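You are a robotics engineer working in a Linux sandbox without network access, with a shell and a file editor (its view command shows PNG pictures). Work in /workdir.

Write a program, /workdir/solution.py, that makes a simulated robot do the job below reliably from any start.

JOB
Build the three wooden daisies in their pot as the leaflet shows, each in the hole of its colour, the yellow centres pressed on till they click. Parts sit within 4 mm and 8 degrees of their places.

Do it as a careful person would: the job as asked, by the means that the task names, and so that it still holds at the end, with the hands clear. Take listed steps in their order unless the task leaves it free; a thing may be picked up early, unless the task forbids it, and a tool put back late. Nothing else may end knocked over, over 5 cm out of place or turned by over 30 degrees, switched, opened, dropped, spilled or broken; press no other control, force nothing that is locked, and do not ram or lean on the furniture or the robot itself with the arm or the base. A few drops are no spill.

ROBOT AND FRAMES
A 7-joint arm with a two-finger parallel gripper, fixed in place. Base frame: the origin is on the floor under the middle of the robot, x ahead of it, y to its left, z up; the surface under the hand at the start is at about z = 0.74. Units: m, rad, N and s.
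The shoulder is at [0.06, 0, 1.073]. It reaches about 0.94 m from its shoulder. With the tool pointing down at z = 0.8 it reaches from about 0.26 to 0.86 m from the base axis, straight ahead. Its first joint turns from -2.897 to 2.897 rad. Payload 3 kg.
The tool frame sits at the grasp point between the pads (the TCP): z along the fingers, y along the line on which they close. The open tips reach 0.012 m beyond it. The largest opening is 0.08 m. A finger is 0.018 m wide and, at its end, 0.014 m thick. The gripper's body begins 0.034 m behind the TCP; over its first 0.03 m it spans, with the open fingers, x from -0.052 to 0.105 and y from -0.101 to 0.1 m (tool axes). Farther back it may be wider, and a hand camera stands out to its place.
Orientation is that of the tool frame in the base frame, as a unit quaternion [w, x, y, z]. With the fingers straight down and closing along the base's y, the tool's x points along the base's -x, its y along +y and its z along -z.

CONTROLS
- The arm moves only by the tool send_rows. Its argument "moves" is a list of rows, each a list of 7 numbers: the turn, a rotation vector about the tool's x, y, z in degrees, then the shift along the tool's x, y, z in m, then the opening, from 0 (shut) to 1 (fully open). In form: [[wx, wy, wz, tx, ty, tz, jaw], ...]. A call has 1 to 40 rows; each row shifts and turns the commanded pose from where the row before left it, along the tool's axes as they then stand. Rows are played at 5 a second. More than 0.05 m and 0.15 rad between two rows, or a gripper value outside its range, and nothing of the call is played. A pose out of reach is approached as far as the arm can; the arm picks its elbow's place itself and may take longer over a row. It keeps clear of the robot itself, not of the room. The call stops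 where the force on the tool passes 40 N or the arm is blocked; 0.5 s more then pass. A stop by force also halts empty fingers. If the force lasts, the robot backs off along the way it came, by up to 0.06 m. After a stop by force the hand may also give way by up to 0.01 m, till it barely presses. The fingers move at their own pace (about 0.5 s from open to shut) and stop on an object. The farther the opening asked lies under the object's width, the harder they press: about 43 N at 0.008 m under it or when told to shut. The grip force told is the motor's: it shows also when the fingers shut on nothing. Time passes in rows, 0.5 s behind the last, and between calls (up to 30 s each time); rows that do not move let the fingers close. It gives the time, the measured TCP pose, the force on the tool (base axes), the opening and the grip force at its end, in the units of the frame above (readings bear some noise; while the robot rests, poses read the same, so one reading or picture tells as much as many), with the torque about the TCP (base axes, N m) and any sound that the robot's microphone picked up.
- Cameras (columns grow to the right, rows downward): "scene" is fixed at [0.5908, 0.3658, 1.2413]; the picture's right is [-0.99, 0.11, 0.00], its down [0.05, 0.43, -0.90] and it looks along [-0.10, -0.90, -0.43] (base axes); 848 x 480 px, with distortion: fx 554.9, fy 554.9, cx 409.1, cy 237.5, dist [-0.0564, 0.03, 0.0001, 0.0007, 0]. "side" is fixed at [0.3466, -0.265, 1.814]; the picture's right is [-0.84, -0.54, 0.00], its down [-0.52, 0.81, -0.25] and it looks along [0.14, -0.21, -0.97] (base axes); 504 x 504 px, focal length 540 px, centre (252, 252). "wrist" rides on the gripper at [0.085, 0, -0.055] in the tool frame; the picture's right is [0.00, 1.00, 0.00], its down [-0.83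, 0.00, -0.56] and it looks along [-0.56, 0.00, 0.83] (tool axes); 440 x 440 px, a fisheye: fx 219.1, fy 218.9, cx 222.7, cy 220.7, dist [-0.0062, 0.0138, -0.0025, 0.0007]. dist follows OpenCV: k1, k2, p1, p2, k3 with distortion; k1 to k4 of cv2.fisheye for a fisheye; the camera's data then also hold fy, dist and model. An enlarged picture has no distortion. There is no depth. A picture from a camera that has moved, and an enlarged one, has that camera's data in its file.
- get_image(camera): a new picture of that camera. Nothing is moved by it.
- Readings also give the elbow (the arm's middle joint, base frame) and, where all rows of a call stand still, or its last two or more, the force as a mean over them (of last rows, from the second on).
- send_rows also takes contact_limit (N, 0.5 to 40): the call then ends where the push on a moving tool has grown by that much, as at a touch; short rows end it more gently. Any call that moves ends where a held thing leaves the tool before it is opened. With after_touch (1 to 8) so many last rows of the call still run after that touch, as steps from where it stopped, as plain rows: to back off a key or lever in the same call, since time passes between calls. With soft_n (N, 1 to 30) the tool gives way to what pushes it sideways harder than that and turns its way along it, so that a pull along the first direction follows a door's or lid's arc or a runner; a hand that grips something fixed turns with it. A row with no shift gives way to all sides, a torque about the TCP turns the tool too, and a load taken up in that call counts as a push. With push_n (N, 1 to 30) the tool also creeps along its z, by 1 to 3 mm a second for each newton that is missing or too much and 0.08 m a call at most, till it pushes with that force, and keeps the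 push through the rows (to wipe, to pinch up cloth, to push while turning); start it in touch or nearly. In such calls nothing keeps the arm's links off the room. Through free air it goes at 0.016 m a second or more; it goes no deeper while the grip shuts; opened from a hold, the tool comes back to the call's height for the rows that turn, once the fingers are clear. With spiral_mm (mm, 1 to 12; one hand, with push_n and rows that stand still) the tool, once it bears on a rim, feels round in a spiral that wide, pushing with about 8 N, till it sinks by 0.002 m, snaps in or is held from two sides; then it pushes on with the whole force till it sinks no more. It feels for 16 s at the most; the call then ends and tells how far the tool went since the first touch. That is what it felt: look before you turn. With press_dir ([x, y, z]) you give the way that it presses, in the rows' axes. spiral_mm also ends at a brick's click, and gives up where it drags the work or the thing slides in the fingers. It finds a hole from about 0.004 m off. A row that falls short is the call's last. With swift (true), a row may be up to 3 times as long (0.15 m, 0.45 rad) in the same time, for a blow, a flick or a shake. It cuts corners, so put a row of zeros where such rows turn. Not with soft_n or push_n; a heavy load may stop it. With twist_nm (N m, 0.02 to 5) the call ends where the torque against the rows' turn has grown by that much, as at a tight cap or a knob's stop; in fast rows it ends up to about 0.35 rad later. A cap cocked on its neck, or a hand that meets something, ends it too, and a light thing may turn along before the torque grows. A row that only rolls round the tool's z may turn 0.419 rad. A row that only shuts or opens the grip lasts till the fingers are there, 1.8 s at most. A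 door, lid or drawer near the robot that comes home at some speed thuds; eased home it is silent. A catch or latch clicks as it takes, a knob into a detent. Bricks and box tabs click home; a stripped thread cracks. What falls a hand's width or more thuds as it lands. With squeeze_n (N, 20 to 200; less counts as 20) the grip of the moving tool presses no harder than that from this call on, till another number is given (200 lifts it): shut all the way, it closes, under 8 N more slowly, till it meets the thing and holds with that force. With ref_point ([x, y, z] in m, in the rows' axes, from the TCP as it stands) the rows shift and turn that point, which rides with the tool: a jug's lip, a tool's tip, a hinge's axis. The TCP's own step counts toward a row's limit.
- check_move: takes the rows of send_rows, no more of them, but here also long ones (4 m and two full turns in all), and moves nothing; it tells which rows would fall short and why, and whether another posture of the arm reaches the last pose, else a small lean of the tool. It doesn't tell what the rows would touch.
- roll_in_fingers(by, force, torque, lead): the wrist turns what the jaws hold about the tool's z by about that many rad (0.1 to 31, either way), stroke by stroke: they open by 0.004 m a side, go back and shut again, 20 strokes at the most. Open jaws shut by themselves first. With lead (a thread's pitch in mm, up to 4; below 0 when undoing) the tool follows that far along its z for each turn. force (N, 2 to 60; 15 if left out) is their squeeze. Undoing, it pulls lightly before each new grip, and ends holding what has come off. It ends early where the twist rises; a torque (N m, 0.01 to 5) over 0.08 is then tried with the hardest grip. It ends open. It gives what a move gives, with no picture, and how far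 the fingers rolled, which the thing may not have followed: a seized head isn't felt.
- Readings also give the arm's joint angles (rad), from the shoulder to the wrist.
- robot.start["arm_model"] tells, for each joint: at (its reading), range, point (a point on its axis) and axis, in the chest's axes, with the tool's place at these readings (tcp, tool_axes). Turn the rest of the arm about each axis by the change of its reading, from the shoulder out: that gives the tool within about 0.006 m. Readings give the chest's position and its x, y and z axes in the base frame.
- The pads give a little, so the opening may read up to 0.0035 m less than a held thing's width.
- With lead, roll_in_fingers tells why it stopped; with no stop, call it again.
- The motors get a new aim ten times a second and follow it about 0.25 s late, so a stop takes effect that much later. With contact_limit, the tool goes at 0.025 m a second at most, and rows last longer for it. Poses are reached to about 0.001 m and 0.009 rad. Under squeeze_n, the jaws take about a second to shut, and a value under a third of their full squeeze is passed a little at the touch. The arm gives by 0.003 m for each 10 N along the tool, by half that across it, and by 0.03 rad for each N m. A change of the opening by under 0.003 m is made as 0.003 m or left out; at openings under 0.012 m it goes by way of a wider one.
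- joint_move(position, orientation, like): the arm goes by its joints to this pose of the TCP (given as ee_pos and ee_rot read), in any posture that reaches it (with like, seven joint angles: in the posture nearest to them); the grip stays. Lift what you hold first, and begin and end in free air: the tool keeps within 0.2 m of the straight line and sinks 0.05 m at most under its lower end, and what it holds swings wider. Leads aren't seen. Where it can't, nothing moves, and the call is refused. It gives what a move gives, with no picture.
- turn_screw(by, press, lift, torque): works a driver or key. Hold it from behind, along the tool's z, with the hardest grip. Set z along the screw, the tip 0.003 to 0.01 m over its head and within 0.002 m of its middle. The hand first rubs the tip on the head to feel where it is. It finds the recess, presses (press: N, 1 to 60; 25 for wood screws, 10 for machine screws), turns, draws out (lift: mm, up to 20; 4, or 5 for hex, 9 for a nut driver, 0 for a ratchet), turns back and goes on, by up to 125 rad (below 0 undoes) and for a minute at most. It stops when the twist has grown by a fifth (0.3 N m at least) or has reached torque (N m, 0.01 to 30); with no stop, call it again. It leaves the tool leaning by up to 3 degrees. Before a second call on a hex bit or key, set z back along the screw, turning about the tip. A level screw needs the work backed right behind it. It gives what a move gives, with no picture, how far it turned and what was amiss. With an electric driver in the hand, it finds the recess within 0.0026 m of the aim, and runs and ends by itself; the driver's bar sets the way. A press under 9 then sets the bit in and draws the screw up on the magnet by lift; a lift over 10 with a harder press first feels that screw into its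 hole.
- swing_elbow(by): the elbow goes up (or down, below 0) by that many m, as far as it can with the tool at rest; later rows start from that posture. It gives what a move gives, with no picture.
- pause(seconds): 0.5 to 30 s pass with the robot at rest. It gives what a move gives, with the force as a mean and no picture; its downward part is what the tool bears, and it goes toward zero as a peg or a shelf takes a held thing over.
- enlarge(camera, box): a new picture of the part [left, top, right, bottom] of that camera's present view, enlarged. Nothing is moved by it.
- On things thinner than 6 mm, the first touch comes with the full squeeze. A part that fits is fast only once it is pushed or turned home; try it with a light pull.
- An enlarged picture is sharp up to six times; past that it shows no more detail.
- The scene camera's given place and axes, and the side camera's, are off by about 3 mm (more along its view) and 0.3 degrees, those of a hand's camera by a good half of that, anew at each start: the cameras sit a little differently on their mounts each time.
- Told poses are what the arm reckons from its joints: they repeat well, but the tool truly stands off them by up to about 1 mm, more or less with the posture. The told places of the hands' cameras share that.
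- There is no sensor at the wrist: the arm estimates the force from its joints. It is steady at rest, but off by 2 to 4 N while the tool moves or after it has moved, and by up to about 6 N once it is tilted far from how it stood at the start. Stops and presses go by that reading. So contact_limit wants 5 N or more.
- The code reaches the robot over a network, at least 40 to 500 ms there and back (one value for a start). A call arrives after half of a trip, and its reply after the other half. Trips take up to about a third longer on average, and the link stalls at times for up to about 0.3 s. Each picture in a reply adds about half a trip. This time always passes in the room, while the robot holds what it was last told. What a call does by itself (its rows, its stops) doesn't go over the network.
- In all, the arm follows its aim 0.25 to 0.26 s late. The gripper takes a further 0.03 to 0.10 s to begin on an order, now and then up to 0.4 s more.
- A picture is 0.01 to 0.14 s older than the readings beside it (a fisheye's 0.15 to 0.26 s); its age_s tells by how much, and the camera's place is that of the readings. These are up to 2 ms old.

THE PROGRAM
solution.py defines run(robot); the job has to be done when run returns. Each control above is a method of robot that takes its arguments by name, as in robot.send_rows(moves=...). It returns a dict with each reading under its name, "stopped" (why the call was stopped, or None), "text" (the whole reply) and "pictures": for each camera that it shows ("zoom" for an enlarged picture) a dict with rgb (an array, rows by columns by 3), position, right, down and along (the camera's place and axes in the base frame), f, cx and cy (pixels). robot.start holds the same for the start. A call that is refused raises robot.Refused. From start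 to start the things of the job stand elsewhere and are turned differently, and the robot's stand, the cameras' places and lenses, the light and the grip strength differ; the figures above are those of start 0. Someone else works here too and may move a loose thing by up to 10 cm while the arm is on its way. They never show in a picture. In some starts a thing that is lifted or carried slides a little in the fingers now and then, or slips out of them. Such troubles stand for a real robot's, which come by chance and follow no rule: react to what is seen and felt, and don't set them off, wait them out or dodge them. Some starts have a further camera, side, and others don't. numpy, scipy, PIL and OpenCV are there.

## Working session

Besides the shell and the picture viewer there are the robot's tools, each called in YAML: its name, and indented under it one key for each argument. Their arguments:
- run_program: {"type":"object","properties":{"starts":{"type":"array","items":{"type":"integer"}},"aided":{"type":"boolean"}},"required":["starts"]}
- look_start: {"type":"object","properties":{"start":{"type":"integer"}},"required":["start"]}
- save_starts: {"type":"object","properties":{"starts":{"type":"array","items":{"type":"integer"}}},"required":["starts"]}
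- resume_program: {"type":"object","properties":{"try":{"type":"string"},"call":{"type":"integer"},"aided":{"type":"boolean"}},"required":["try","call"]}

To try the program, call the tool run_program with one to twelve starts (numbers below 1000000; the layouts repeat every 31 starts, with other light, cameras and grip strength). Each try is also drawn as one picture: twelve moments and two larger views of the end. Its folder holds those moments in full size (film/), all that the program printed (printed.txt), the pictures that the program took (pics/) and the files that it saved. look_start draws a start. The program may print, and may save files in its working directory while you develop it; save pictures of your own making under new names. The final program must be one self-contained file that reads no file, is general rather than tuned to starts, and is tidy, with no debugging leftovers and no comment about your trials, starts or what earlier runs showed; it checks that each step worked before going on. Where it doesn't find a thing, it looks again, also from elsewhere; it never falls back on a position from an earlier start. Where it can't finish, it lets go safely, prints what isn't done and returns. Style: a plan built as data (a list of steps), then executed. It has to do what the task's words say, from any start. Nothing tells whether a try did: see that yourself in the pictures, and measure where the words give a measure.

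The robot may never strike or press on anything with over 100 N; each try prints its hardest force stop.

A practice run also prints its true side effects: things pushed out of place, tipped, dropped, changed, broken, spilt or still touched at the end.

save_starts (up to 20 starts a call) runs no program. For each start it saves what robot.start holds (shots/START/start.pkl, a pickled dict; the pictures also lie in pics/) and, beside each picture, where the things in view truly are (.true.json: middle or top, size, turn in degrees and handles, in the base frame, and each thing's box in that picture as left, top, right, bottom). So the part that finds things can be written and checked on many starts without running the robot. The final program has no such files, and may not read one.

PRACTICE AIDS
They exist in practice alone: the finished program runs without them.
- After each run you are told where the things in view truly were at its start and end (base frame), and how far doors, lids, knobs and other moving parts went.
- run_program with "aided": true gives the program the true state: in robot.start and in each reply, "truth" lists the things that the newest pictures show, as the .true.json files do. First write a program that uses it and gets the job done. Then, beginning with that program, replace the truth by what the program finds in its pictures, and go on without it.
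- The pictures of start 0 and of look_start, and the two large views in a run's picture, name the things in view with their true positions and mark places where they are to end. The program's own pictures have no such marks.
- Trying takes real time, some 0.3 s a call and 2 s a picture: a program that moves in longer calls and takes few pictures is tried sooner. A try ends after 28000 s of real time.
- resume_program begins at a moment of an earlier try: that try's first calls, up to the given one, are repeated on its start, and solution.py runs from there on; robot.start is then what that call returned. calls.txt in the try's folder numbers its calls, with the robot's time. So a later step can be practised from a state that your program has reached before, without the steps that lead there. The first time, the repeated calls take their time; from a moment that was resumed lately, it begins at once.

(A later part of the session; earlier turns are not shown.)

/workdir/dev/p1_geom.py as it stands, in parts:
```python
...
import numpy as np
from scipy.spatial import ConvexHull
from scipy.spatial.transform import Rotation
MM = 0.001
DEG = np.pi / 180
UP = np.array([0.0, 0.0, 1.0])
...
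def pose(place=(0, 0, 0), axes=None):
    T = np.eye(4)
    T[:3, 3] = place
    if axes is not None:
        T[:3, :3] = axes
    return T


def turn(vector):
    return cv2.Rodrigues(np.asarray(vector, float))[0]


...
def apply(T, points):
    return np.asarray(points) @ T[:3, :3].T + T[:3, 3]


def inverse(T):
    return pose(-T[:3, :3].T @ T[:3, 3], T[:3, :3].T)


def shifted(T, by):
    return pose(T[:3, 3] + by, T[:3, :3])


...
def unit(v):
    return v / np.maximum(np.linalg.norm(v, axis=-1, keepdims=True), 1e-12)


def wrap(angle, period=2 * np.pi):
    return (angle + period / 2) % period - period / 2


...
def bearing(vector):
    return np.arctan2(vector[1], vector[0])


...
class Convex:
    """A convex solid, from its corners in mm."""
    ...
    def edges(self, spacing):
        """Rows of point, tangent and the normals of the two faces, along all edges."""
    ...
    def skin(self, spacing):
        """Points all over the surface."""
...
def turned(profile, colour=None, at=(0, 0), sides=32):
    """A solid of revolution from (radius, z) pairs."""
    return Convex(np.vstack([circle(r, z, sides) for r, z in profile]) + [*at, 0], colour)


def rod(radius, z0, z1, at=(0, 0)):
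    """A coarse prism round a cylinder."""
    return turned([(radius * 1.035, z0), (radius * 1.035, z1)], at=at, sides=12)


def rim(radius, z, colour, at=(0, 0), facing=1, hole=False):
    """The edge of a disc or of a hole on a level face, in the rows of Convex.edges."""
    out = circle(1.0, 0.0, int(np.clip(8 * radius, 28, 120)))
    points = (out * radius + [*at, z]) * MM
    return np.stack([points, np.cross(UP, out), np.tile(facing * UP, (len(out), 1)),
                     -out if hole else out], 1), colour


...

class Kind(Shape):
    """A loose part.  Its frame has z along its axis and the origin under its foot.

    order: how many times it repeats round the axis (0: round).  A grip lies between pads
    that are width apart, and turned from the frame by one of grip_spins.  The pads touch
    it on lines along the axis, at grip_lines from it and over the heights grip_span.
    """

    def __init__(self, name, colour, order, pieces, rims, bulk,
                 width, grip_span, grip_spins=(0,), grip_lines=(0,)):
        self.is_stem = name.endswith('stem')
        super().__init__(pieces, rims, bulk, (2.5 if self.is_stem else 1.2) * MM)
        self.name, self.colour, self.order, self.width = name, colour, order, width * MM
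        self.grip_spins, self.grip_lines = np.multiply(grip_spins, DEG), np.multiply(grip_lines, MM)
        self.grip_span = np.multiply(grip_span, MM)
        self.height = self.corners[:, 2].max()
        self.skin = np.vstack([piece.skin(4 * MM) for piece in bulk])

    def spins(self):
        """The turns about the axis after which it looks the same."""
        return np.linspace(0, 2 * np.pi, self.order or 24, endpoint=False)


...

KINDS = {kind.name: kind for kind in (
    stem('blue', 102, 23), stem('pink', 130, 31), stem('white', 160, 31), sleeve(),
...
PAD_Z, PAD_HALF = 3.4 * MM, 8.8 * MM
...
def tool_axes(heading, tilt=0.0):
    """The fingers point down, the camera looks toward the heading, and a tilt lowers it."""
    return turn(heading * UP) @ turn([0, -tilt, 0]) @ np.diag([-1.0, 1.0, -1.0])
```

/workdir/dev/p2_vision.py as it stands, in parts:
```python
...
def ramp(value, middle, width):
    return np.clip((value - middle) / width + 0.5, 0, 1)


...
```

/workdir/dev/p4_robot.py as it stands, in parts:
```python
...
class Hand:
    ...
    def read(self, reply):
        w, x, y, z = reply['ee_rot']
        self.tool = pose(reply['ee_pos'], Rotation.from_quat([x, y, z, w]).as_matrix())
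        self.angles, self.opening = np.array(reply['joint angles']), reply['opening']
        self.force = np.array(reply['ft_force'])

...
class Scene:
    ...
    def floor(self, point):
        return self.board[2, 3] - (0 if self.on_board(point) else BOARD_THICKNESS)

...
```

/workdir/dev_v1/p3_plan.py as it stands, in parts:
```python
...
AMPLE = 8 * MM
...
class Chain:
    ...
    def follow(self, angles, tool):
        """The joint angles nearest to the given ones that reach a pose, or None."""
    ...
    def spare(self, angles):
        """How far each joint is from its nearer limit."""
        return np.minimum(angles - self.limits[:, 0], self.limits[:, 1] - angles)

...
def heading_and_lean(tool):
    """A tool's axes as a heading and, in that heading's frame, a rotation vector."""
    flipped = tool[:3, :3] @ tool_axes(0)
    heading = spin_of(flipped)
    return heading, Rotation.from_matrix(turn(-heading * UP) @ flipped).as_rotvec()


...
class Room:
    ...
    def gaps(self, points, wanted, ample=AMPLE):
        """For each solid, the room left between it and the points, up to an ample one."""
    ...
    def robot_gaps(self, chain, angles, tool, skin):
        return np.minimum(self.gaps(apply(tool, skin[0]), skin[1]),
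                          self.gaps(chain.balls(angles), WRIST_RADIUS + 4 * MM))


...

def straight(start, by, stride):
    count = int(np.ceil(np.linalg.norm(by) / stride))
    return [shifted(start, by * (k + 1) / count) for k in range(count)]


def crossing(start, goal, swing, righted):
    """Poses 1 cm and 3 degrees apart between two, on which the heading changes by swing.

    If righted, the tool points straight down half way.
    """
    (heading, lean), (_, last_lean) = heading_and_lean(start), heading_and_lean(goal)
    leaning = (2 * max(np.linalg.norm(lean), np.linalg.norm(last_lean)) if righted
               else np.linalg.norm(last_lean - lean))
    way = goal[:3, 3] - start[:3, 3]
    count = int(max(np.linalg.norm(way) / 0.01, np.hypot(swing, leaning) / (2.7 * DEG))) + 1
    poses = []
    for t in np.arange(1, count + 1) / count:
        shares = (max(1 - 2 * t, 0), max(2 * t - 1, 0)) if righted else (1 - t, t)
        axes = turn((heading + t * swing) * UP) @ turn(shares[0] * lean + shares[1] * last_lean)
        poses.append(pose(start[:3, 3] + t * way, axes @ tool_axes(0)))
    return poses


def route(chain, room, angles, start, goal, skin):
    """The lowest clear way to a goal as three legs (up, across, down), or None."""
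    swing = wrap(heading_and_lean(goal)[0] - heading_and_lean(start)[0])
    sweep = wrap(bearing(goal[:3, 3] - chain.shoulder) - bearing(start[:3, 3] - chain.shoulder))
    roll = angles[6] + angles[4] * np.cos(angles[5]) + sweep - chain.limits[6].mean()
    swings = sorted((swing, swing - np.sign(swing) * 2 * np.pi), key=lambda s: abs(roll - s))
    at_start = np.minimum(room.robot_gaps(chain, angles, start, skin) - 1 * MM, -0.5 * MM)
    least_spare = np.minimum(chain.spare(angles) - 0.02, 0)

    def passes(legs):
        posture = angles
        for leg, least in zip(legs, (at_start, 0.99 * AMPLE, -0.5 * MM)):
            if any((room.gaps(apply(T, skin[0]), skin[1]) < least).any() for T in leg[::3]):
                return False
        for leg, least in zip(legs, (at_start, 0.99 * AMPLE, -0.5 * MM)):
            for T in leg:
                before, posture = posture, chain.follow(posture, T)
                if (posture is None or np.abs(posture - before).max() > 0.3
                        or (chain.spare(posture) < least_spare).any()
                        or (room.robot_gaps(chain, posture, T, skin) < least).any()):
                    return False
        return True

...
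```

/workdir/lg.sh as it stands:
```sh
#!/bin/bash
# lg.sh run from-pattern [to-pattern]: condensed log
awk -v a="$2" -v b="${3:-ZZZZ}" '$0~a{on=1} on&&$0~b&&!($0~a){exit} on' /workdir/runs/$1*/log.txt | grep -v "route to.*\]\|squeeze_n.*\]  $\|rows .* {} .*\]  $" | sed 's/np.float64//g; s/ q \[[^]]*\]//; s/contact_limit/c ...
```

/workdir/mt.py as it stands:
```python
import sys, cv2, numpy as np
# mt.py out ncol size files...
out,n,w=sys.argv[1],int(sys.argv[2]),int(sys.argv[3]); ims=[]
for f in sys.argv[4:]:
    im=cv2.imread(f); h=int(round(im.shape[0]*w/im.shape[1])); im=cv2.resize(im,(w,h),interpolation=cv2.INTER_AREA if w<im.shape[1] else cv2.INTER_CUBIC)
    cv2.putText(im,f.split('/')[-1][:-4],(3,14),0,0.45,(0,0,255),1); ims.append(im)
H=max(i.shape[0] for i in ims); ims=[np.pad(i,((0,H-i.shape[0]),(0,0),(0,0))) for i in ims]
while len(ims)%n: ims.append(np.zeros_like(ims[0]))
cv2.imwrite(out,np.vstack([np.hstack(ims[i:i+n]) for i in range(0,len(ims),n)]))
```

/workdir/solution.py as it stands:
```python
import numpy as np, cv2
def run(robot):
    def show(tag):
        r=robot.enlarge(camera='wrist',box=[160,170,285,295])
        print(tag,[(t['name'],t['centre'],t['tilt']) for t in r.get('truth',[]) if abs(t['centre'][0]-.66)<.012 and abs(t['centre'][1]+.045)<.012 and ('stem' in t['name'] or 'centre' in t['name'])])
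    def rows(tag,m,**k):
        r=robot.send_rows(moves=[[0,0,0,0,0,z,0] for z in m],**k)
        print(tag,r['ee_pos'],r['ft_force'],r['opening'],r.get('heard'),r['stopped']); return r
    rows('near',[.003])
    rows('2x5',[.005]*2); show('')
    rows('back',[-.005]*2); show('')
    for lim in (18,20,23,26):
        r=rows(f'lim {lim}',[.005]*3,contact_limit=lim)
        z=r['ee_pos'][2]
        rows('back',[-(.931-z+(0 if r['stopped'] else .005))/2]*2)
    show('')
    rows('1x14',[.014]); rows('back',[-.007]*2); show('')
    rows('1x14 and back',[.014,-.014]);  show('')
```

```bash
cd /workdir && for r in runs/014*; do stat -c '%n %y' $r/solution.py $r/log.txt $r/fits/001.jpg; tail -1 $r/log.txt | cut -c1-30; done; nproc; free -g; du -sh runs; df -h . | tail -1; ./lg.sh 014_start3 "STEP survey" "STEP mount the blue stem" | grep -v rows | cut -c1-220
```

```text
runs/014_start14/solution.py 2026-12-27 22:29:35.751691430 +0000
runs/014_start14/log.txt 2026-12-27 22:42:23.076880367 +0000
runs/014_start14/fits/001.jpg 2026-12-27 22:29:40.430607542 +0000
[  765 c455] PRINT The three d
runs/014_start2/solution.py 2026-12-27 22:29:35.610159159 +0000
runs/014_start2/log.txt 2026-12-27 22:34:48.404858631 +0000
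runs/014_start2/fits/001.jpg 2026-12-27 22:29:40.296770992 +0000
[  310 c217] PRINT Not done: m
runs/014_start3/solution.py 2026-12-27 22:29:35.528057046 +0000
runs/014_start3/log.txt 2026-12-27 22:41:12.616876999 +0000
runs/014_start3/fits/001.jpg 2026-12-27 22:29:40.269551922 +0000
[  694 c458] PRINT Not done: m
runs/014_start7/solution.py 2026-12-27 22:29:35.287511818 +0000
runs/014_start7/log.txt 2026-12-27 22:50:29.734876297 +0000
runs/014_start7/fits/001.jpg 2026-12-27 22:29:40.386498116 +0000
[ 1252 c573] PRINT Not done: p
2
               total        used        free      shared  buff/cache   available
Mem:               3           0           3           0           0           3
Swap:              0           0           0
504M	runs
/dev/vda        252G  2.1G   80G   3% /
[ 0 c0] === STEP survey
[ 2 c3] fit#1 find_pot POT n=1 score 0.85 [630.8 118.7 805.1] lean 0.0 spin -90.0 moved [1.12 1.12 0.08] [-0. 0. -0.06] 
[ 4 c6] fit#2 measure_mount OPEN_FINGERTIPS n=2 score 0.78 [ 619.3 -28.1 1052.6] lean 165.1 spin -2.4 moved [ 1.66 -0.87 1.4 ] [ 0. 0. -0.] 
[ 13 c20] fit#3 survey POT n=3 score 0.84 [629. 119.2 805.2] lean 0.0 spin -90.0 moved [-1.8 0.53 0.15] [-0. -0. 0.] 
[ 13 c20] fit#4 survey BOARD n=3 score 0.64 [648.1 117.2 749.2] lean 0.0 spin -90.0 moved [-0.9 -2.05 -0. ] [-0. -0. -0.01] 
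[ 13 c20] fit#5 find_stems blue stem n=2 score 0.31 [748.7 408.9 753.3] lean 0.8 spin 0.0 moved [0.75 1.66 0.02] [-0.42 0.68 0. ] err [ -0.69 139.23 0.25] (yaw -90.0 tilt 0)
[ 13 c20] fit#6 find_stems pink stem n=2 score 0.37 [750.3 409.5 753.4] lean 2.7 spin 0.0 moved [2.34 2.26 0.13] [-1.04 2.47 0. ] err [ 3.1 70.64 0.28] (yaw -90.0 tilt 0)
[ 13 c20] fit#7 find_stems white stem n=2 score 0.72 [749.3 409.1 753.2] lean 0.4 spin -0.0 moved [ 1.3 1.92 -0.05] [ 0.03 -0.42 -0. ] err [-1.33 -0.92 0.18] (yaw -90.0 tilt 0)
[ 14 c20] fit#8 find_stems blue stem n=2 score 0.33 [748.4 338.9 753.3] lean 0.1 spin 0.0 moved [0.38 1.66 0.06] [-0.09 0. 0. ] err [-1.63 68.94 0.29] (yaw -90.0 tilt 0)
[ 14 c20] fit#9 find_stems pink stem n=2 score 0.62 [748.2 338.8 752.6] lean 0.3 spin 0.0 moved [ 0.24 1.58 -0.61] [-0.17 0.19 0. ] err [-1.56 -1.03 -0.38] (yaw -90.0 tilt 0)
[ 14 c20] fit#10 find_stems white stem n=2 score 0.33 [748.4 338.7 753.4] lean 0.2 spin -0.0 moved [0.38 1.54 0.16] [-0.22 -0.01 -0. ] err [ -1.66 -70.95 0.38] (yaw -90.0 tilt 0)
[ 14 c20] fit#11 find_stems blue stem n=2 score 0.64 [748.5 269. 752.5] lean 0.2 spin 0.0 moved [ 0.54 1.82 -0.74] [-0.15 0.06 0. ] err [-1.41 -0.85 -0.51] (yaw -90.0 tilt 0)
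[ 14 c20] fit#12 find_stems pink stem n=2 score 0.24 [748.4 268.9 753.3] lean 0.4 spin 0.0 moved [0.35 1.69 0.04] [-0.31 0.2 0. ] err [ -1.41 -70.75 0.26] (yaw -90.0 tilt 0)
[ 14 c20] fit#13 find_stems white stem n=2 score 0.21 [748.8 268.9 753.1] lean 0.4 spin 0.0 moved [ 0.75 1.71 -0.11] [-0.29 -0.29 0. ] err [ -1.65 -140.69 0.12] (yaw -90.0 tilt 0)
[ 42 c56] fit#14 refit large blue bloom n=3 score 0.68 [765.5 105.3 748.1] lean 0.4 spin -1.8 moved [-0.08 0.22 -0.43] [-0.32 0.11 0.18] err [-1.45 -0.65 -0.89] (yaw -146.0 tilt 0)
[ 43 c56] fit#15 refit large blue bloom n=3 score 0.68 [765.5 105.3 748.4] lean 0.0 spin -1.8 moved [-0.04 -0.03 -0.87] [-0. 0. -0.05] err [-1.54 -0.69 -0.64] (yaw -146.0 tilt 0)
[ 43 c56] identify blue 3 at [ 14.7 119.22 8. ] area 2871 len 65 -> large blue bloom 1.9s
[ 44 c56] fit#16 refit large pink bloom n=2 score 0.77 [ 688.5 -186.1 749. ] lean 0.4 spin 24.8 moved [ 0.02 -0. -0.01] [ 0.01 -0.07 0.05] err [-1.46 -0.13 -0.01] (yaw -83.0 tilt 0)
[ 44 c56] fit#17 refit large pink bloom n=2 score 0.76 [ 688.6 -186.1 749. ] lean 0.0 spin 24.8 moved [ 0.07 -0.03 -0.19] [0. 0. 0.01] err [-1.43 -0.14 0.04] (yaw -83.0 tilt 0)
[ 44 c56] identify pink 2 at [306.49 41.35 8. ] area 2810 len 63 -> large pink bloom 1.1s
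[ 45 c56] fit#18 refit small pink bloom n=2 score 0.80 [ 633.7 -125.4 755. ] lean 0.3 spin 0.0 moved [-0.01 -0. 0.02] [ 0.04 0.04 -0.02] err [-1.35 -0.4 0.03] (yaw -90.0 tilt 0)
[ 46 c56] fit#19 refit small pink bloom n=2 score 0.80 [ 633.6 -125.4 755.1] lean 0.0 spin -0.0 moved [-0.01 -0.02 -0.16] [ 0. 0. -0.02] err [-1.35 -0.39 0.07] (yaw -90.0 tilt 0)
[ 46 c56] identify pink 2 at [245.47 -13.95 8. ] area 1368 len 44 -> small pink bloom 1.5s
[ 46 c56] fit#20 refit leaf sleeve n=2 score 0.55 [639.4 458.3 747.5] lean 0.5 spin -164.2 moved [ 0.1 -0.02 0. ] [ 0.09 0.24 -0.13] err [-0.73 -0.69 -1.54] (yaw 16.0 tilt 0)
[ 46 c56] fit#21 refit leaf sleeve n=2 score 0.54 [639.1 458.1 748. ] lean 0.0 spin -164.2 moved [-0.3 -0.17 -1.27] [0. 0. 0.02] err [-0.94 -0.91 -1.04] (yaw 16.0 tilt 0)
[ 46 c56] identify green 2 at [-341.82 -4.79 8. ] area 884 len 55 -> leaf sleeve 0.7s
[ 53 c56] fit#22 refit leaf sleeve n=2 score 0.54 [703.7 272.2 747.9] lean 0.5 spin 123.1 moved [ 0.09 -0.03 0.01] [-0.23 0.26 -0.03] err [-1.24 -0.9 -1.05] (yaw -57.0 tilt 0)
[ 54 c56] fit#23 refit leaf sleeve n=2 score 0.54 [703.7 272. 748.3] lean 0.0 spin 122.6 moved [-0.01 -0.15 -0.95] [-0. -0. -0.49] err [-1.33 -0.99 -0.72] (yaw -57.0 tilt 0)
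[ 54 c56] identify green 2 at [-151.07 60.2 8. ] area 927 len 56 -> leaf sleeve 7.4s
[ 55 c56] fit#24 refit small white bloom n=2 score 0.86 [633.7 -40.5 754.6] lean 0.2 spin 45.0 moved [-0.01 0.02 0.03] [ 0.09 -0.07 0.04] err [-1.26 -0.48 -0.4 ] (yaw -90.0 tilt 0)
[ 56 c56] fit#25 refit small white bloom n=2 score 0.85 [633.7 -40.5 754.7] lean 0.0 spin 45.0 moved [-0.01 -0.02 -0.53] [ 0. -0. -0.04] err [-1.27 -0.48 -0.3 ] (yaw -90.0 tilt 0)
[ 56 c56] identify white 2 at [160.94 -13.82 8. ] area 929 len 37 -> small white bloom 1.9s
[ 61 c56] fit#26 refit large white bloom n=1 score 0.69 [ 681.7 -296. 744.9] lean 26.7 spin -112.6 moved [ 0.03 -0.11 -0.18] [-0.04 -0.02 -0.03] err [-0.5 -0.13 -0.87] (yaw -4.0 tilt 27)
[ 61 c56] identify white 1 at [417.85 31.73 8. ] area 1807 len 57 -> large white bloom 5.2s
[ 62 c56] fit#27 refit leaf sleeve n=2 score 0.59 [624. 323.2 748.3] lean 0.3 spin 79.9 moved [-0.02 0.01 0.02] [ 0.08 -0.03 -0.01] err [-1.05 -0.82 -0.69] (yaw -101.0 tilt 0)
[ 62 c56] fit#28 refit leaf sleeve n=2 score 0.59 [623.9 323.1 748.5] lean 0.0 spin 79.9 moved [-0.08 -0.09 -0.76] [ 0. -0. -0.05] err [-1.09 -0.85 -0.53] (yaw -101.0 tilt 0)
[ 62 c56] identify green 2 at [-203.94 -22.13 8. ] area 889 len 56 -> leaf sleeve 1.6s
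[ 64 c56] fit#29 refit yellow centre n=2 score 0.73 [528.8 354.4 748.2] lean 1.8 spin 5.5 moved [ 0.02 0.09 -0.06] [ 0.47 -0.08 5.09] err [-1.05 -0.81 -0.35] (yaw 31.0 tilt 0)
[ 64 c56] fit#30 refit yellow centre n=2 score 0.73 [529. 354.1 748.4] lean 0.0 spin 7.6 moved [ 0.15 -0.26 -0.79] [0. 0. 2.] err [-1.01 -0.86 -0.06] (yaw 31.0 tilt 0)
[ 64 c56] identify yellow 2 at [-235.69 -119.13 8. ] area 223 len 17 -> yellow centre 1.3s
[ 65 c56] fit#31 refit yellow centre n=2 score 0.80 [507.8 82.4 749.1] lean 0.5 spin -1.2 moved [ 0.01 -0. -0.02] [ 0. -0.22 -2.4 ] err [-1.09 -0.64 0.57] (yaw -128.0 tilt 0)
[ 65 c56] fit#32 refit yellow centre n=2 score 0.80 [507.9 82.4 749.1] lean 0.0 spin -2.7 moved [ 0.05 -0.01 -0.13] [ 0. 0. -1.52] err [-1.1 -0.63 0.6 ] (yaw -128.0 tilt 0)
[ 65 c56] identify yellow 2 at [ 35.95 -140.71 8. ] area 223 len 16 -> yellow centre 1.2s
[ 65 c56] fit#33 refit yellow centre n=1 score 0.62 [369. 302.1 736.6] lean 7.8 spin -6.8 moved [-0.43 -0.08 -0.79] [0.05 0.63 0.91] err [-2.02 -0.81 -2.97] (yaw -115.0 tilt 0)
[ 65 c56] identify yellow 1 at [-186.04 -271.99 8. ] area 281 len 20 -> yellow centre 0.6s
[ 66 c56] === STEP make room
[ 71 c56] choices large blue bloom [ 11.9 117.4 6.13] 7 [((7.2), -7, True), ((7.3), -15, True), ((7.3), -7, True), ((7.3), -15, True)] 3.1s
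[ 79 c59] fit#34 refit large blue bloom n=1 score 0.79 [766.7 106.3 748.8] lean 0.1 spin -1.9 moved [1.24 0.95 0.45] [-0.1 0.1 -0.04] err [-0.28 0.28 -0.19] (yaw -146.0 tilt 0)
[ 79 c59] fit#35 refit large blue bloom n=1 score 0.79 [766.7 106.3 748.8] lean 0.0 spin -1.9 moved [ 0. 0.01 -0.38] [-0. 0. 0.] err [-0.29 0.28 -0.15] (yaw -146.0 tilt 0)
[ 92 c73] fit#36 measure_hold large blue bloom held n=1 score 0.71 [-1.16 0.07 17.38] moved [-0.42 0.06 0.79] [-0.16 0.08 -0.1 ] err [-0.3 0.11 -0.7 ] (yaw -146.0 tilt 0)
[ 101 c78] fit#37 refit large blue bloom n=1 score 0.78 [522.9 -22.4 748. ] lean 0.2 spin -0.3 moved [-0.13 0.07 -1.18] [-0.17 0.15 -0.01] err [-0.1 0.59 -0.95] (yaw -144.0 tilt 0)
[ 101 c78] fit#38 refit large blue bloom n=1 score 0.78 [522.8 -22.5 748.2] lean 0.0 spin -0.3 moved [-0.07 -0.03 -1. ] [-0. 0. 0.02] err [-0.19 0.53 -0.77] (yaw -144.0 tilt 0)
[ 104 c78] choices yellow centre [-185.11 -278.01 -5.2 ] 0 [] 0.2s
```

```bash
cd /workdir && python3 mt.py /tmp/a.png 3 420 runs/014_start14/fits/113.jpg runs/014_start14/fits/115.jpg runs/014_start14/fits/109.jpg; ./lg.sh 014_start3 "STEP mount the large white" | grep -v "rows\|nudge" | cut -c1-200 | head -60
```

```text
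[ 437 c293] === STEP mount the large white bloom of the white daisy
[ 438 c293] choices large white bloom [416.31 33.3 1.9 ] 4 [((2.3), -22, False), ((2.3), 22, False), ((2.4), -22, False), ((2.6), 22, False)] 0.6s
[ 442 c296] fit#84 refit large white bloom n=1 score 0.80 [ 682.1 -299.2 740.3] lean 10.2 spin -113.2 moved [ 0.39 -3.17 -4.6 ] [ 4.73 -15.8 -0.76] err [-0.9 0.59 -0.84] (yaw -5.0 tilt 10)
[ 447 c299] PRINT mount the large white bloom of the white daisy: the fingers touched something over the large white bloom
[ 455 c305] fit#85 refit large white bloom n=1 score 0.80 [ 682. -299.7 740. ] lean 10.6 spin 30.8 moved [-0.01 -0.01 0.01] [ 0.03 0.02 -0.02] err [-0.95 -0. -1.16] (yaw -5.0 tilt 10)
[ 455 c305] identify white 1 at [417.75 32.14 8. ] area 1940 len 52 -> large white bloom 0.3s
[ 455 c305] choices large white bloom [418.18 33.85 -2.39] 4 [((3.6), 0, False), ((3.6), 7, False), ((3.8), 0, False), ((3.8), -7, False)] 0.4s
[ 457 c308] fit#86 refit large white bloom n=1 score 0.76 [ 682.7 -299.9 740.4] lean 10.5 spin 30.9 moved [ 0.67 -0.18 0.47] [-0.03 0.1 0.06] err [-0.28 -0.17 -0.69] (yaw -5.0 tilt 10)
[ 463 c314] fit#87 measure_hold large white bloom held n=1 score 0.66 [-3.26 0.08 21.79] moved [0.07 0.11 0.27] [ 0.06 -0.16 -0.04] err [-0.08 -0.3 -1.08] (yaw -5.0 tilt 11)
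[ 469 c318] fit#88 measure_daisy white stem n=2 score 0.63 [669.5 120.8 780.6] lean 0.2 spin -90.0 moved [-0.15 0.66 0. ] [-0.11 0.22 0. ] err [-0.29 0.51 -0.38] (yaw -120.0 tilt 0)
[ 470 c319] fit#89 measure_hold large white bloom held n=1 score 0.66 [-2. 0.1 24.52] moved [1.26 0.02 2.73] [ 0.9 0.37 -0.09] err [ 0.35 0.47 -1.38] (yaw 90.0 tilt 1)
[ 485 c330] PRINT reached -0.8 of 0.0
[ 488 c333] fit#90 confirm large white bloom n=1 score 0.72 [669.8 120.5 909. ] lean 0.3 spin -89.7 moved [ 0.07 0.36 -0.62] [-0.29 -0.11 0.28] err [-0.2 0.53 -1. ] (yaw 90.0 tilt 0)
[ 488 c333] === STEP mount the small white bloom of the pink daisy
[ 489 c333] choices small white bloom [157.65 -14.38 9.47] 9 [((2.6), 0, False), ((2.7), 0, False), ((3.2), 0, False), ((3.2), 0, False)] 0.7s
[ 492 c336] fit#91 refit small white bloom n=1 score 0.85 [634.7 -39.5 754.4] lean 0.2 spin 45.0 moved [ 1. 1. -0.31] [-0.14 0.15 0.02] err [-0.27 0.53 -0.61] (yaw -90.0 tilt 0)
[ 492 c336] fit#92 refit small white bloom n=1 score 0.85 [634.7 -39.5 754.5] lean 0.0 spin 45.0 moved [-0.03 -0.05 -0.75] [-0. 0. 0.02] err [-0.3 0.46 -0.52] (yaw -90.0 tilt 0)
[ 498 c344] fit#93 measure_hold small white bloom held n=1 score 0.76 [-0.13 0.08 14.85] moved [-0.16 0.07 0.13] [-0.05 0.61 -0.02] err [-0.07 1.07 -0.31] (yaw -90.0 tilt 0)
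[ 507 c348] fit#94 measure_daisy large pink bloom n=2 score 0.58 [609.2 154.7 879.8] lean 0.4 spin -90.1 moved [-0.18 0.02 -0.56] [ 0.35 -0.16 -0.01] err [-0.85 -0.25 -0.23] (yaw 18.0 tilt 0)
[ 508 c349] fit#95 measure_hold small white bloom held n=1 score 0.64 [-0.06 0.15 18.89] moved [0.07 0.07 4.04] [-0.27 0.03 0.13] err [-0.68 0.5 -0.64] (yaw -45.0 tilt 1)
[ 513 c352] PRINT reached -1.2 of 0.0
[ 515 c355] fit#96 confirm small white bloom n=1 score 0.75 [609.2 154.7 893.6] lean 0.1 spin -90.4 moved [-0.14 -0.05 -0.76] [ 0.03 -0.07 -0.43] err [-0.77 -0.34 -0.43] (yaw -46.0 tilt 0)
[ 515 c355] === STEP mount the small pink bloom of the white daisy
[ 516 c355] choices small pink bloom [242.56 -14.49 9.84] 9 [((2.5), 0, False), ((2.5), 0, False), ((2.5), 0, False), ((2.5), 0, False)] 0.7s
[ 520 c358] fit#97 refit small pink bloom n=1 score 0.83 [ 635. -124.7 754.4] lean 0.2 spin -0.0 moved [ 1.35 0.66 -0.66] [-0.11 0.2 -0.01] err [ 0.01 0.27 -0.6 ] (yaw -90.0 tilt 0)
[ 520 c358] fit#98 refit small pink bloom n=1 score 0.82 [ 634.9 -124.8 754.5] lean 0.0 spin -0.0 moved [-0.06 -0.02 -0.74] [-0. 0. 0.01] err [-0.06 0.24 -0.51] (yaw -90.0 tilt 0)
[ 526 c364] fit#99 measure_hold small pink bloom held n=1 score 0.68 [-0.79 0.1 14.38] moved [-0.5 0.11 -0.23] [ 0.12 0.22 -0.23] err [ 0.47 0.07 -0.63] (yaw -90.0 tilt 0)
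[ 533 c368] fit#100 measure_daisy large white bloom n=2 score 0.62 [669.5 119.9 909.7] lean 0.7 spin -89.8 moved [-0.22 -0.29 0.07] [-0.4 -0.56 -0.11] err [-0.47 -0.06 -0.3 ] (yaw 90.0 tilt 0)
[ 534 c369] fit#101 measure_hold small pink bloom held n=1 score 0.69 [-0.54 0.11 18.74] moved [0.25 0.01 4.37] [-0.3 0.54 0.03] err [-0.58 0.58 -1.24] (yaw -45.0 tilt 0)
[ 547 c380] PRINT reached -0.7 of 0.0
[ 552 c383] fit#102 confirm small pink bloom n=1 score 0.68 [670.5 121. 923.2] lean 0.2 spin -90.1 moved [ 0.78 0.81 -0.38] [-0.13 -0.08 -0.11] err [-0.51 -0.03 -0.76] (yaw -45.0 tilt 0)
[ 552 c383] === STEP mount the yellow centre of the blue daisy
[ 555 c383] choices yellow centre [-237.01 -118.99 6.71] 4 [((2.2), 0, False), ((2.2), 0, False), ((2.2), 0, False), ((2.2), 0, False)] 3.1s
[ 558 c383] choices yellow centre [ 34.76 -140.17 7.37] 5 [((2.2), 0, False), ((2.3), 0, False), ((2.3), 0, False), ((2.3), -7, False)] 2.8s
[ 558 c383] choices yellow centre [-185.11 -278.01 -5.2 ] 0 [] 0.2s
[ 563 c386] fit#103 refit yellow centre n=1 score 0.81 [508.8 83. 748.3] lean 2.6 spin -2.0 moved [ 0.93 0.61 -0.76] [-0.83 2.47 -1.96] err [ 0.16 0.08 -0.17] (yaw -127.0 tilt 0)
[ 563 c386] fit#104 refit yellow centre n=1 score 0.81 [508.9 83. 748.6] lean 0.0 spin -2.7 moved [ 0.04 0.02 -0.67] [-0. 0. -0.73] err [-0.12 -0. 0.06] (yaw -127.0 tilt 0)
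[ 569 c394] fit#105 measure_hold yellow centre held n=1 score 0.67 [-0.41 0.13 14.48] moved [-0.38 0.12 0.33] [0.1 0.16 0.02] err [ 0.7 -0.02 -0.74] (yaw -129.0 tilt 0)
[ 582 c398] fit#106 measure_daisy large blue bloom n=2 score 0.71 [608.7 84.9 859.6] lean 0.6 spin -90.2 moved [-0.52 0.13 -0.75] [ 0.61 -0.07 -0.08] err [-0.33 -0.06 -0.4 ] (yaw 90.0 tilt 0)
[ 583 c399] fit#107 measure_hold yellow centre held n=1 score 0.78 [-0.73 0.14 14.74] moved [-0.33 0.02 0.27] [0.16 0.34 0.03] err [-1.34 -0.63 -0.7 ] (yaw 39.0 tilt 1)
[ 592 c403] PRINT reached 0.8 of 2.0
[ 596 c406] fit#108 confirm yellow centre n=1 score 0.67 [608.9 84.6 875.2] lean 0.4 spin -86.9 moved [-0.34 -0.23 0.8 ] [ 0.43 -0.08 3.12] err [-1.13 -0.41 -0.35] (yaw 39.0 tilt 0)
[ 596 c406] === STEP press the yellow centre of the blue daisy
[ 599 c410] PRINT press [609.4 84.7 903.6] [-1. 0.7 1.8] 0
[ 602 c411] PRINT press [609.9 84.9 902.4] [-0.4 1.3 4.3] 0
[ 607 c412] PRINT press [609.8 84.4 902. ] [-0.8 1.1 8.1] 0
[ 613 c413] PRINT press [610. 85.3 901.6] [-0.6 -0.2 13.8] 0
[ 619 c414] PRINT press [609.4 84.2 900.4] [-0.5 -0.3 17.6] 1
[ 623 c415] === STEP mount the yellow centre of the pink daisy
[ 627 c415] choices yellow centre [-237.01 -118.99 6.71] 4 [((2.0), 0, False), ((2.0), 0, False), ((2.0), 0, False), ((2.0), 0, False)] 3.5s
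[ 627 c415] choices yellow centre [-185.11 -278.01 -5.2 ] 0 [] 0.2s
[ 632 c418] fit#109 refit yellow centre n=1 score 0.75 [529.4 355.4 748.2] lean 2.1 spin -0.3 moved [ 0.45 1.25 -0.21] [-2.03 0.56 -0.35] err [-0.49 0.65 -0.27] (yaw 31.0 tilt 0)
[ 632 c418] fit#110 refit yellow centre n=1 score 0.75 [529.4 355.4 748.4] lean 0.0 spin -1.1 moved [ 0. 0.01 -0.79] [-0. 0. -0.74] err [-0.56 0.4 -0.06] (yaw 31.0 tilt 0)
[ 641 c424] fit#111 measure_hold yellow centre held n=1 score 0.65 [-0.67 0.04 16.17] moved [-0.65 0.03 0.5 ] [-0.65 -0.68 -0.15] err [-0.17 0.79 -0.69] (yaw 32.0 tilt 1)
[ 649 c428] fit#112 measure_daisy small white bloom n=2 score 0.68 [609.8 154.9 892.9] lean 0.0 spin -90.4 moved [ 0.44 0.22 -1.4 ] [-0.04 -0.02 -0.01] err [-0.19 -0.07 -1.07] (yaw -46.0 tilt 0)
[ 650 c429] fit#113 measure_hold yellow centre held n=1 score 0.70 [-0.23 0.04 15.83] moved [ 0.45 -0.01 -0.34] [-0.2 -0.28 -0.03] err [-0.39 0.55 -0.66] (yaw 19.0 tilt 0)
[ 668 c440] PRINT reached 0.5 of 2.0
[ 671 c443] fit#114 confirm yellow centre n=1 score 0.68 [609.5 154.9 902.6] lean 0.4 spin -89.0 moved [0.17 0.24 0.28] [ 0.06 -0.41 1. ] err [-0.47 -0. -0.9 ] (yaw 19.0 tilt 0)
[ 671 c443] === STEP press the yellow centre of the pink daisy
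[ 675 c449] PRINT press [608.8 154.3 931.5] [-0.5 0.4 0.2] 0
```

View /tmp/a.png

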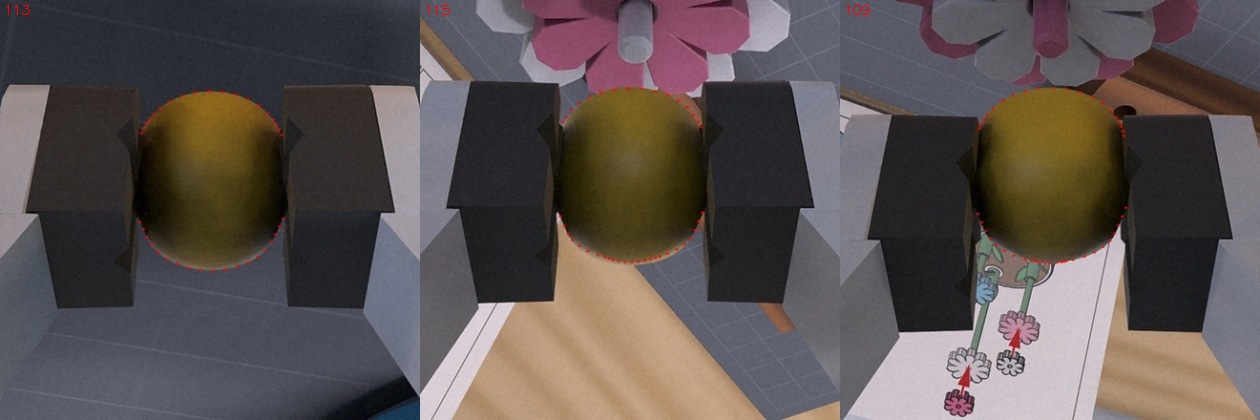

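```bash
cd /workdir && rm -rf dev_v2 && cp -r dev dev_v2
python3 - <<'EOF'
import re
p='/workdir/dev/p1_geom.py'; s=open(p).read()
a=s.index('class Kind(Shape):'); b=s.index('KINDS = {')
s=s[:a]+'''class Grip:
    """Where the pads can take a part.

    They are width apart and turned from the part's frame by one of the spins.  They touch it
    over the heights span, on lines that run along its axis and lie so far to the side.  The
    fingertips keep a gap from the floor.
    """

    def __init__(self, width, span, spins=(0,), lines=(0,), gap=1.8, cost=0.0):
        self.width, self.gap, self.cost = width * MM, gap * MM, cost
        self.span, self.lines = np.multiply(span, MM), np.multiply(lines, MM)
        self.spins, self.middle = np.multiply(spins, DEG), self.span.mean() * UP


class Kind(Shape):
    """A loose part.  Its frame has z along its axis and the origin under its foot.

    order: how many times it repeats round the axis (0: round).  rests: the leans in which it
    can be set down, each with the tips from which it still falls into that lean (degrees).
    """

    def __init__(self, name, colour, order, pieces, rims, bulk, grips, rests):
        self.is_stem = name.endswith('stem')
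        super().__init__(pieces, rims, bulk, (2.5 if self.is_stem else 1.2) * MM)
        self.name, self.colour, self.order = name, colour, order
        self.grips, self.rests = grips, rests
        self.height = self.corners[:, 2].max()
        self.skin = np.vstack([piece.skin(4 * MM) for piece in bulk])

    def spins(self):
        """The turns about the axis after which it looks the same."""
        return np.linspace(0, 2 * np.pi, self.order or 24, endpoint=False)


def stem(colour, length, tip):
    neck = length - tip
    pieces = [turned([(3.2, 0), (4, 0.8), (4, neck - 0.1), (3.9, neck)], 'green'),
              turned([(2.5, neck + 0.05), (2.5, length - 0.8), (1.7, length)], colour)]
    kind = Kind(f'{colour} stem', 'green', 0, pieces, [], [rod(4, 0, neck), rod(2.5, neck, length)],
                [Grip(8, (neck - 18, neck), gap=1.1)], {90: (0,)})
    kind.neck = neck * MM
    kind.colours[kind.edges[:, 0, 2] > (length - 0.5) * MM] = 'any'
    return kind


def petals(count, half_outline, z0, z1, colour):
    flat = [(x, side * y) for x, y in half_outline for side in (1, -1)]
    corners = np.array([(x, y, z) for x, y in flat for z in (z0, z1)])
    return [Convex(corners @ turn(UP * 2 * np.pi * k / count).T, colour) for k in range(count)]


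def large_bloom(colour):
    pieces = petals(10, [(0, 1.0), (20.8, 5.85), (25.3, 4.2), (27, 0)], 6.2, 14, colour)
    pieces.append(turned([(8, 0), (8, 6.2)], colour))
    rims = [rim(2.9, 14, colour, hole=True), rim(2.9, 0, colour, facing=-1, hole=True)]
    return Kind(f'large {colour} bloom', colour, 10, pieces, rims, [rod(26.5, 6, 14), rod(8, 0, 6)],
                [Grip(51.4, (6, 14), lines=(-4.5, 4.5))], {0: (0, 13, 26)})


def small_bloom(colour):
    pieces = petals(8, [(0, 1.1), (13.6, 4.75), (16.8, 3.45), (18, 0)], 0, 8, colour)
    rims = [rim(2.9, 8, colour, hole=True), rim(2.9, 0, colour, facing=-1, hole=True)]
    return Kind(f'small {colour} bloom', colour, 8, pieces, rims, [rod(17.5, 0, 8)],
                [Grip(33.7, (0, 8), spins=(22.5,), lines=(-3.5, 3.5))], {0: (0, 13, 26)})


def sleeve():
    root, along = np.array([7.0, 0, 5.0]), np.array([20.3, 0, 16.0])
    across, face = np.array([0, 6.4, 0]), 0.9 * np.cross(unit(along), [0, 1, 0])
    leaf = np.array([root + t * along + side * abs(np.sin(np.pi * t)) ** 0.87 * across + skin * face
                     for t in np.linspace(0, 1, 11) for side in (1, -1) for skin in (1, -1)])
    leaves = [Convex(leaf, 'green'), Convex(leaf * [-1, -1, 1], 'green')]
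    tube = turned([(7.6, 0), (8, 0.4), (8, 25.6), (7.6, 26)], 'green')
    rims = [rim(4.5, 25.3, 'green', hole=True), rim(4.5, 0.7, 'green', facing=-1, hole=True)]
    by_tube = Grip(16, (11, 26), spins=range(-80, 100, 10))
    by_leaves = Grip(55.8, (17.5, 24.5), spins=(90,), cost=4.0)
    return Kind('leaf sleeve', 'green', 2, [tube] + leaves, rims, [rod(8, 0, 26)] + leaves,
                [by_tube, by_leaves], {0: (0, 9, 18), 90: (0,)})


def centre():
    dome = turned([(8.55, 0), (9, 1), (9, 8.8), (7.4, 12.3), (4, 14.4), (0.1, 15)], 'yellow')
    rims = [rim(2.7, 0.7, 'yellow', facing=-1, hole=True)]
    return Kind('yellow centre', 'yellow', 0, [dome], rims,
                [turned([(9.3, 0), (9.3, 10), (4, 15)], sides=12)],
                [Grip(18, (1, 9))], {0: (0, 13, 26), 90: (0,)})


'''+s[b:]
open(p,'w').write(s)

p='/workdir/dev/p3_plan.py'; s=open(p).read()
a=s.index('def crossing(')
s=s[:a]+'''def crossing(start, goal, swing, righted):
    """Poses 1 cm and 3 degrees apart from one to another, on which the heading changes by swing.

    If righted, the tool points straight down half way.
    """
    (heading, lean), (_, last_lean) = heading_and_lean(start), heading_and_lean(goal)
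    leaning = (2 * max(np.linalg.norm(lean), np.linalg.norm(last_lean)) if righted
               else np.linalg.norm(last_lean - lean))
    way = goal[:3, 3] - start[:3, 3]
    count = int(max(np.linalg.norm(way) / 0.01, np.hypot(swing, leaning) / (2.7 * DEG))) + 1
    poses = []
    for t in np.linspace(0, 1, count + 1):
        shares = (max(1 - 2 * t, 0), max(2 * t - 1, 0)) if righted else (1 - t, t)
        axes = turn((heading + t * swing) * UP) @ turn(shares[0] * lean + shares[1] * last_lean)
        poses.append(pose(start[:3, 3] + t * way, axes @ tool_axes(0)))
    return poses


def clear_heights(room, poses, skin, low):
    """Heights at which the poses pass over what is in their way; if low, no higher than need be."""
    heights = np.array([T[2, 3] for T in poses])
    if low:
        heights[1:-1] = heights.min()
    lifts, needed = np.arange(0, 0.3, 0.012), np.zeros(len(poses))
    for k, T in enumerate(poses):
        points = apply(T, skin[0]) + (heights[k] - T[2, 3]) * UP
        lift = next((z for z in lifts if room.gaps(points + z * UP, skin[1]).min() >= AMPLE), 0.3)
        needed[k] = heights[k] + lift if lift else 0.0
    heights = np.maximum(heights, maximum_filter1d(needed, 7))
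    heights = np.minimum(np.maximum.accumulate(heights), np.maximum.accumulate(heights[::-1])[::-1])
    index = np.arange(len(poses))
    return (heights - 0.01 * np.abs(index[:, None] - index)).max(1)


def route(chain, room, angles, start, goal, skin, low):
    """A clear way to a goal as three legs (up, across, down), or None."""
    swing = wrap(heading_and_lean(goal)[0] - heading_and_lean(start)[0])
    sweep = wrap(bearing(goal[:3, 3] - chain.shoulder) - bearing(start[:3, 3] - chain.shoulder))
    roll = angles[6] + angles[4] * np.cos(angles[5]) + sweep - chain.limits[6].mean()
    swings = sorted((swing, swing - np.sign(swing) * 2 * np.pi), key=lambda s: abs(roll - s))
    at_start = np.minimum(room.robot_gaps(chain, angles, start, skin) - 1 * MM, -0.5 * MM)
    least_spare = np.minimum(chain.spare(angles) - 0.02, 0)

    def passes(legs):
        posture = angles
        for leg, least in zip(legs, (at_start, 0.9 * AMPLE, -0.5 * MM)):
            for T in leg:
                before, posture = posture, chain.follow(posture, T)
                if (posture is None or np.abs(posture - before).max() > 0.3
                        or (chain.spare(posture) < least_spare).any()
                        or (room.robot_gaps(chain, posture, T, skin) < least).any()):
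                    return False
        return True

    for swing in (s for s in swings if abs(roll - s) < np.pi + 0.5):
        ways = [crossing(start, goal, swing, righted) for righted in (False, True)]
        profiles = [clear_heights(room, poses, skin, low) for poses in ways]
        for extra in (0, 0.02, 0.04, 0.07, 0.1, 0.14, 0.19, 0.24, 0.3):
            for poses, heights in zip(ways, profiles):
                heights = np.maximum(heights, min(start[2, 3], goal[2, 3]) + extra)
                across = [shifted(T, (z - T[2, 3]) * UP) for T, z in zip(poses, heights)]
                legs = (straight(start, across[0][:3, 3] - start[:3, 3], 0.008), across[1:],
                        straight(across[-1], goal[:3, 3] - across[-1][:3, 3], 0.008))
                if passes(legs):
                    return legs
    return None


# ---------------------------------------------------------------- grasps

STEEPEST_LEAN = 47 * DEG
PAD_OFFSETS = np.array(list(itertools.product(range(-10, 11), np.arange(-14, 6, 0.5)))) * MM


@dataclass(eq=False)
class Grasp:
    grip: Grip
    hold: np.ndarray    # the part's pose in the tool's frame
    tilt: float         # of the tool against the part's axis
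    opening: float      # of the fingers as they come down
    cost: float


def pad_place(kind, grip, axes, up, headroom, opening):
    """Where the TCP goes in a part's frame for these tool axes, and how well the pads hold.

    up: the vertical in the part's frame;  headroom: the height of its origin over the floor.
    """
    heights = np.arange(grip.span[0] + 0.5 * MM, grip.span[1], MM)
    flat = axes[:, [0, 2]]
    pads = grip.middle + PAD_OFFSETS @ flat.T
    drop = PAD_HALF * np.abs(flat.T @ UP).sum()
    fall = PAD_HALF * np.abs(flat.T @ up).sum() + (opening / 2 + 15 * MM) * abs(axes[:, 1] @ up)
    free = (pads[:, 2] - drop > 0.7 * grip.gap) & (pads @ up + headroom - fall > grip.gap)
    corners = kind.corners @ axes
    beside = corners[(np.abs(corners[:, 1]) > grip.width / 2 + 0.1 * MM)
                     & (np.abs(corners[:, 1]) < opening / 2 + 17 * MM)]
    x, z = ((beside[:, None, [0, 2]] - pads @ flat)[..., k] for k in (0, 1))
    free &= ~((np.abs(x) < PAD_HALF + 1.5 * MM) & (z < PAD_HALF + 1.5 * MM)).any(0)
    x, z = ((kind.height * UP - pads) @ flat).T
    free &= (z > -33.5 * MM) | (np.abs(x) > 30 * MM)
    pads, offsets = pads[free], PAD_OFFSETS[free]
    if not free.any():
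        return None, 0.0
    lengths = []
    for line in grip.lines:
        touch = np.outer(heights, UP) + line * np.cross(axes[:, 1], UP)
        inside = PAD_HALF - np.abs((touch @ flat)[:, None] - pads @ flat).max(2)
        lengths.append(ramp(inside, 0.7 * MM, 1.4 * MM).sum(0))
    length = np.min(lengths, 0)
    best = (length - np.linalg.norm(offsets * [0.35, 0.15], axis=1) / MM).argmax()
    return pads[best] - PAD_Z * axes[:, 2], length[best] * MM


def grasps(kind, T, floor):
    """The ways to take a part that lies at a pose, the best first."""
    found, tilts = [], np.arange(-180, 180, 7.5) * DEG
    for grip in kind.grips:
        for spin, extra, tilt in itertools.product(kind.spins(), grip.spins, tilts):
            axes = tool_axes(spin + extra, tilt)
            world = T[:3, :3] @ axes
            if world[2, 2] > -np.cos(STEEPEST_LEAN) or abs(world[2, 1]) > np.sin(14 * DEG):
                continue
            for play, pinch in ((5 * MM, 0), (2.8 * MM, 0.6)):
                opening = grip.width + 2 * play
                place, length = pad_place(kind, grip, axes, T[2, :3], T[2, 3] - floor, opening)
                if length > 2.5 * MM:
                    cost = (grip.cost + pinch + 4 * max(1 - length / (7 * MM), 0)
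                            + 1.5 * (1 + world[2, 2]) + (world[2, 1] / 0.2) ** 2
                            + (len(grip.spins) > 1) * extra ** 2)
                    found.append(Grasp(grip, inverse(pose(place, axes)), tilt, opening, cost))
    return sorted(found, key=lambda grasp: grasp.cost)
'''
s=s.replace('''def straight(start, by, stride):
    count = int(np.ceil(np.linalg.norm(by) / stride))''','''def straight(start, by, stride):
    count = int(np.ceil(np.linalg.norm(by) / stride - 1e-6))''')
open(p,'w').write(s)
p='/workdir/dev/p1_geom.py'; s=open(p).read()
s=s.replace('from scipy.spatial import ConvexHull','from scipy.ndimage import maximum_filter1d\nfrom scipy.spatial import ConvexHull')
open(p,'w').write(s)
EOF
grep -n "TIP_GAP\|\.width\|grip_span" dev/p[4-6]*.py | cut -c1-150; grep -h -o " q \[[^]]*\]" runs/014*/log.txt | awk '{gsub(/[\[\]]/," "); print $4}' | sort -n | awk '{a[NR]=$1} END{for(i=0;i<=10;i++) printf "%s ", a[int(1+(NR-1)*i/10)]}'
```

```text
dev/p6_job.py:51:            cost = awkwardness(self.hand.chain, room, tool, kind.width + 2 * RELEASE_PLAY,
dev/p6_job.py:71:                    cost = awkwardness(self.hand.chain, room, tool, kind.width + 2 * RELEASE_PLAY, 0.04)
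dev/p6_job.py:155:        self.hold = shifted(self.hold, -apply(self.hold, kind.grip_span.mean() * UP) * [0, 1, 0])
dev/p6_job.py:164:        return -4.5 * MM < self.hand.opening - self.load.width < 3 * MM and self.hand.opening > 3 * MM
dev/p6_job.py:172:        pivot = kind.grip_span.mean() * UP
dev/p6_job.py:188:        hand.grip(min(kind.width + 2 * RELEASE_PLAY, FULL_OPENING))
-0.24 -0.03 0.06 0.13 0.19 0.22 0.26 0.3 0.43 0.56 1.02 
```

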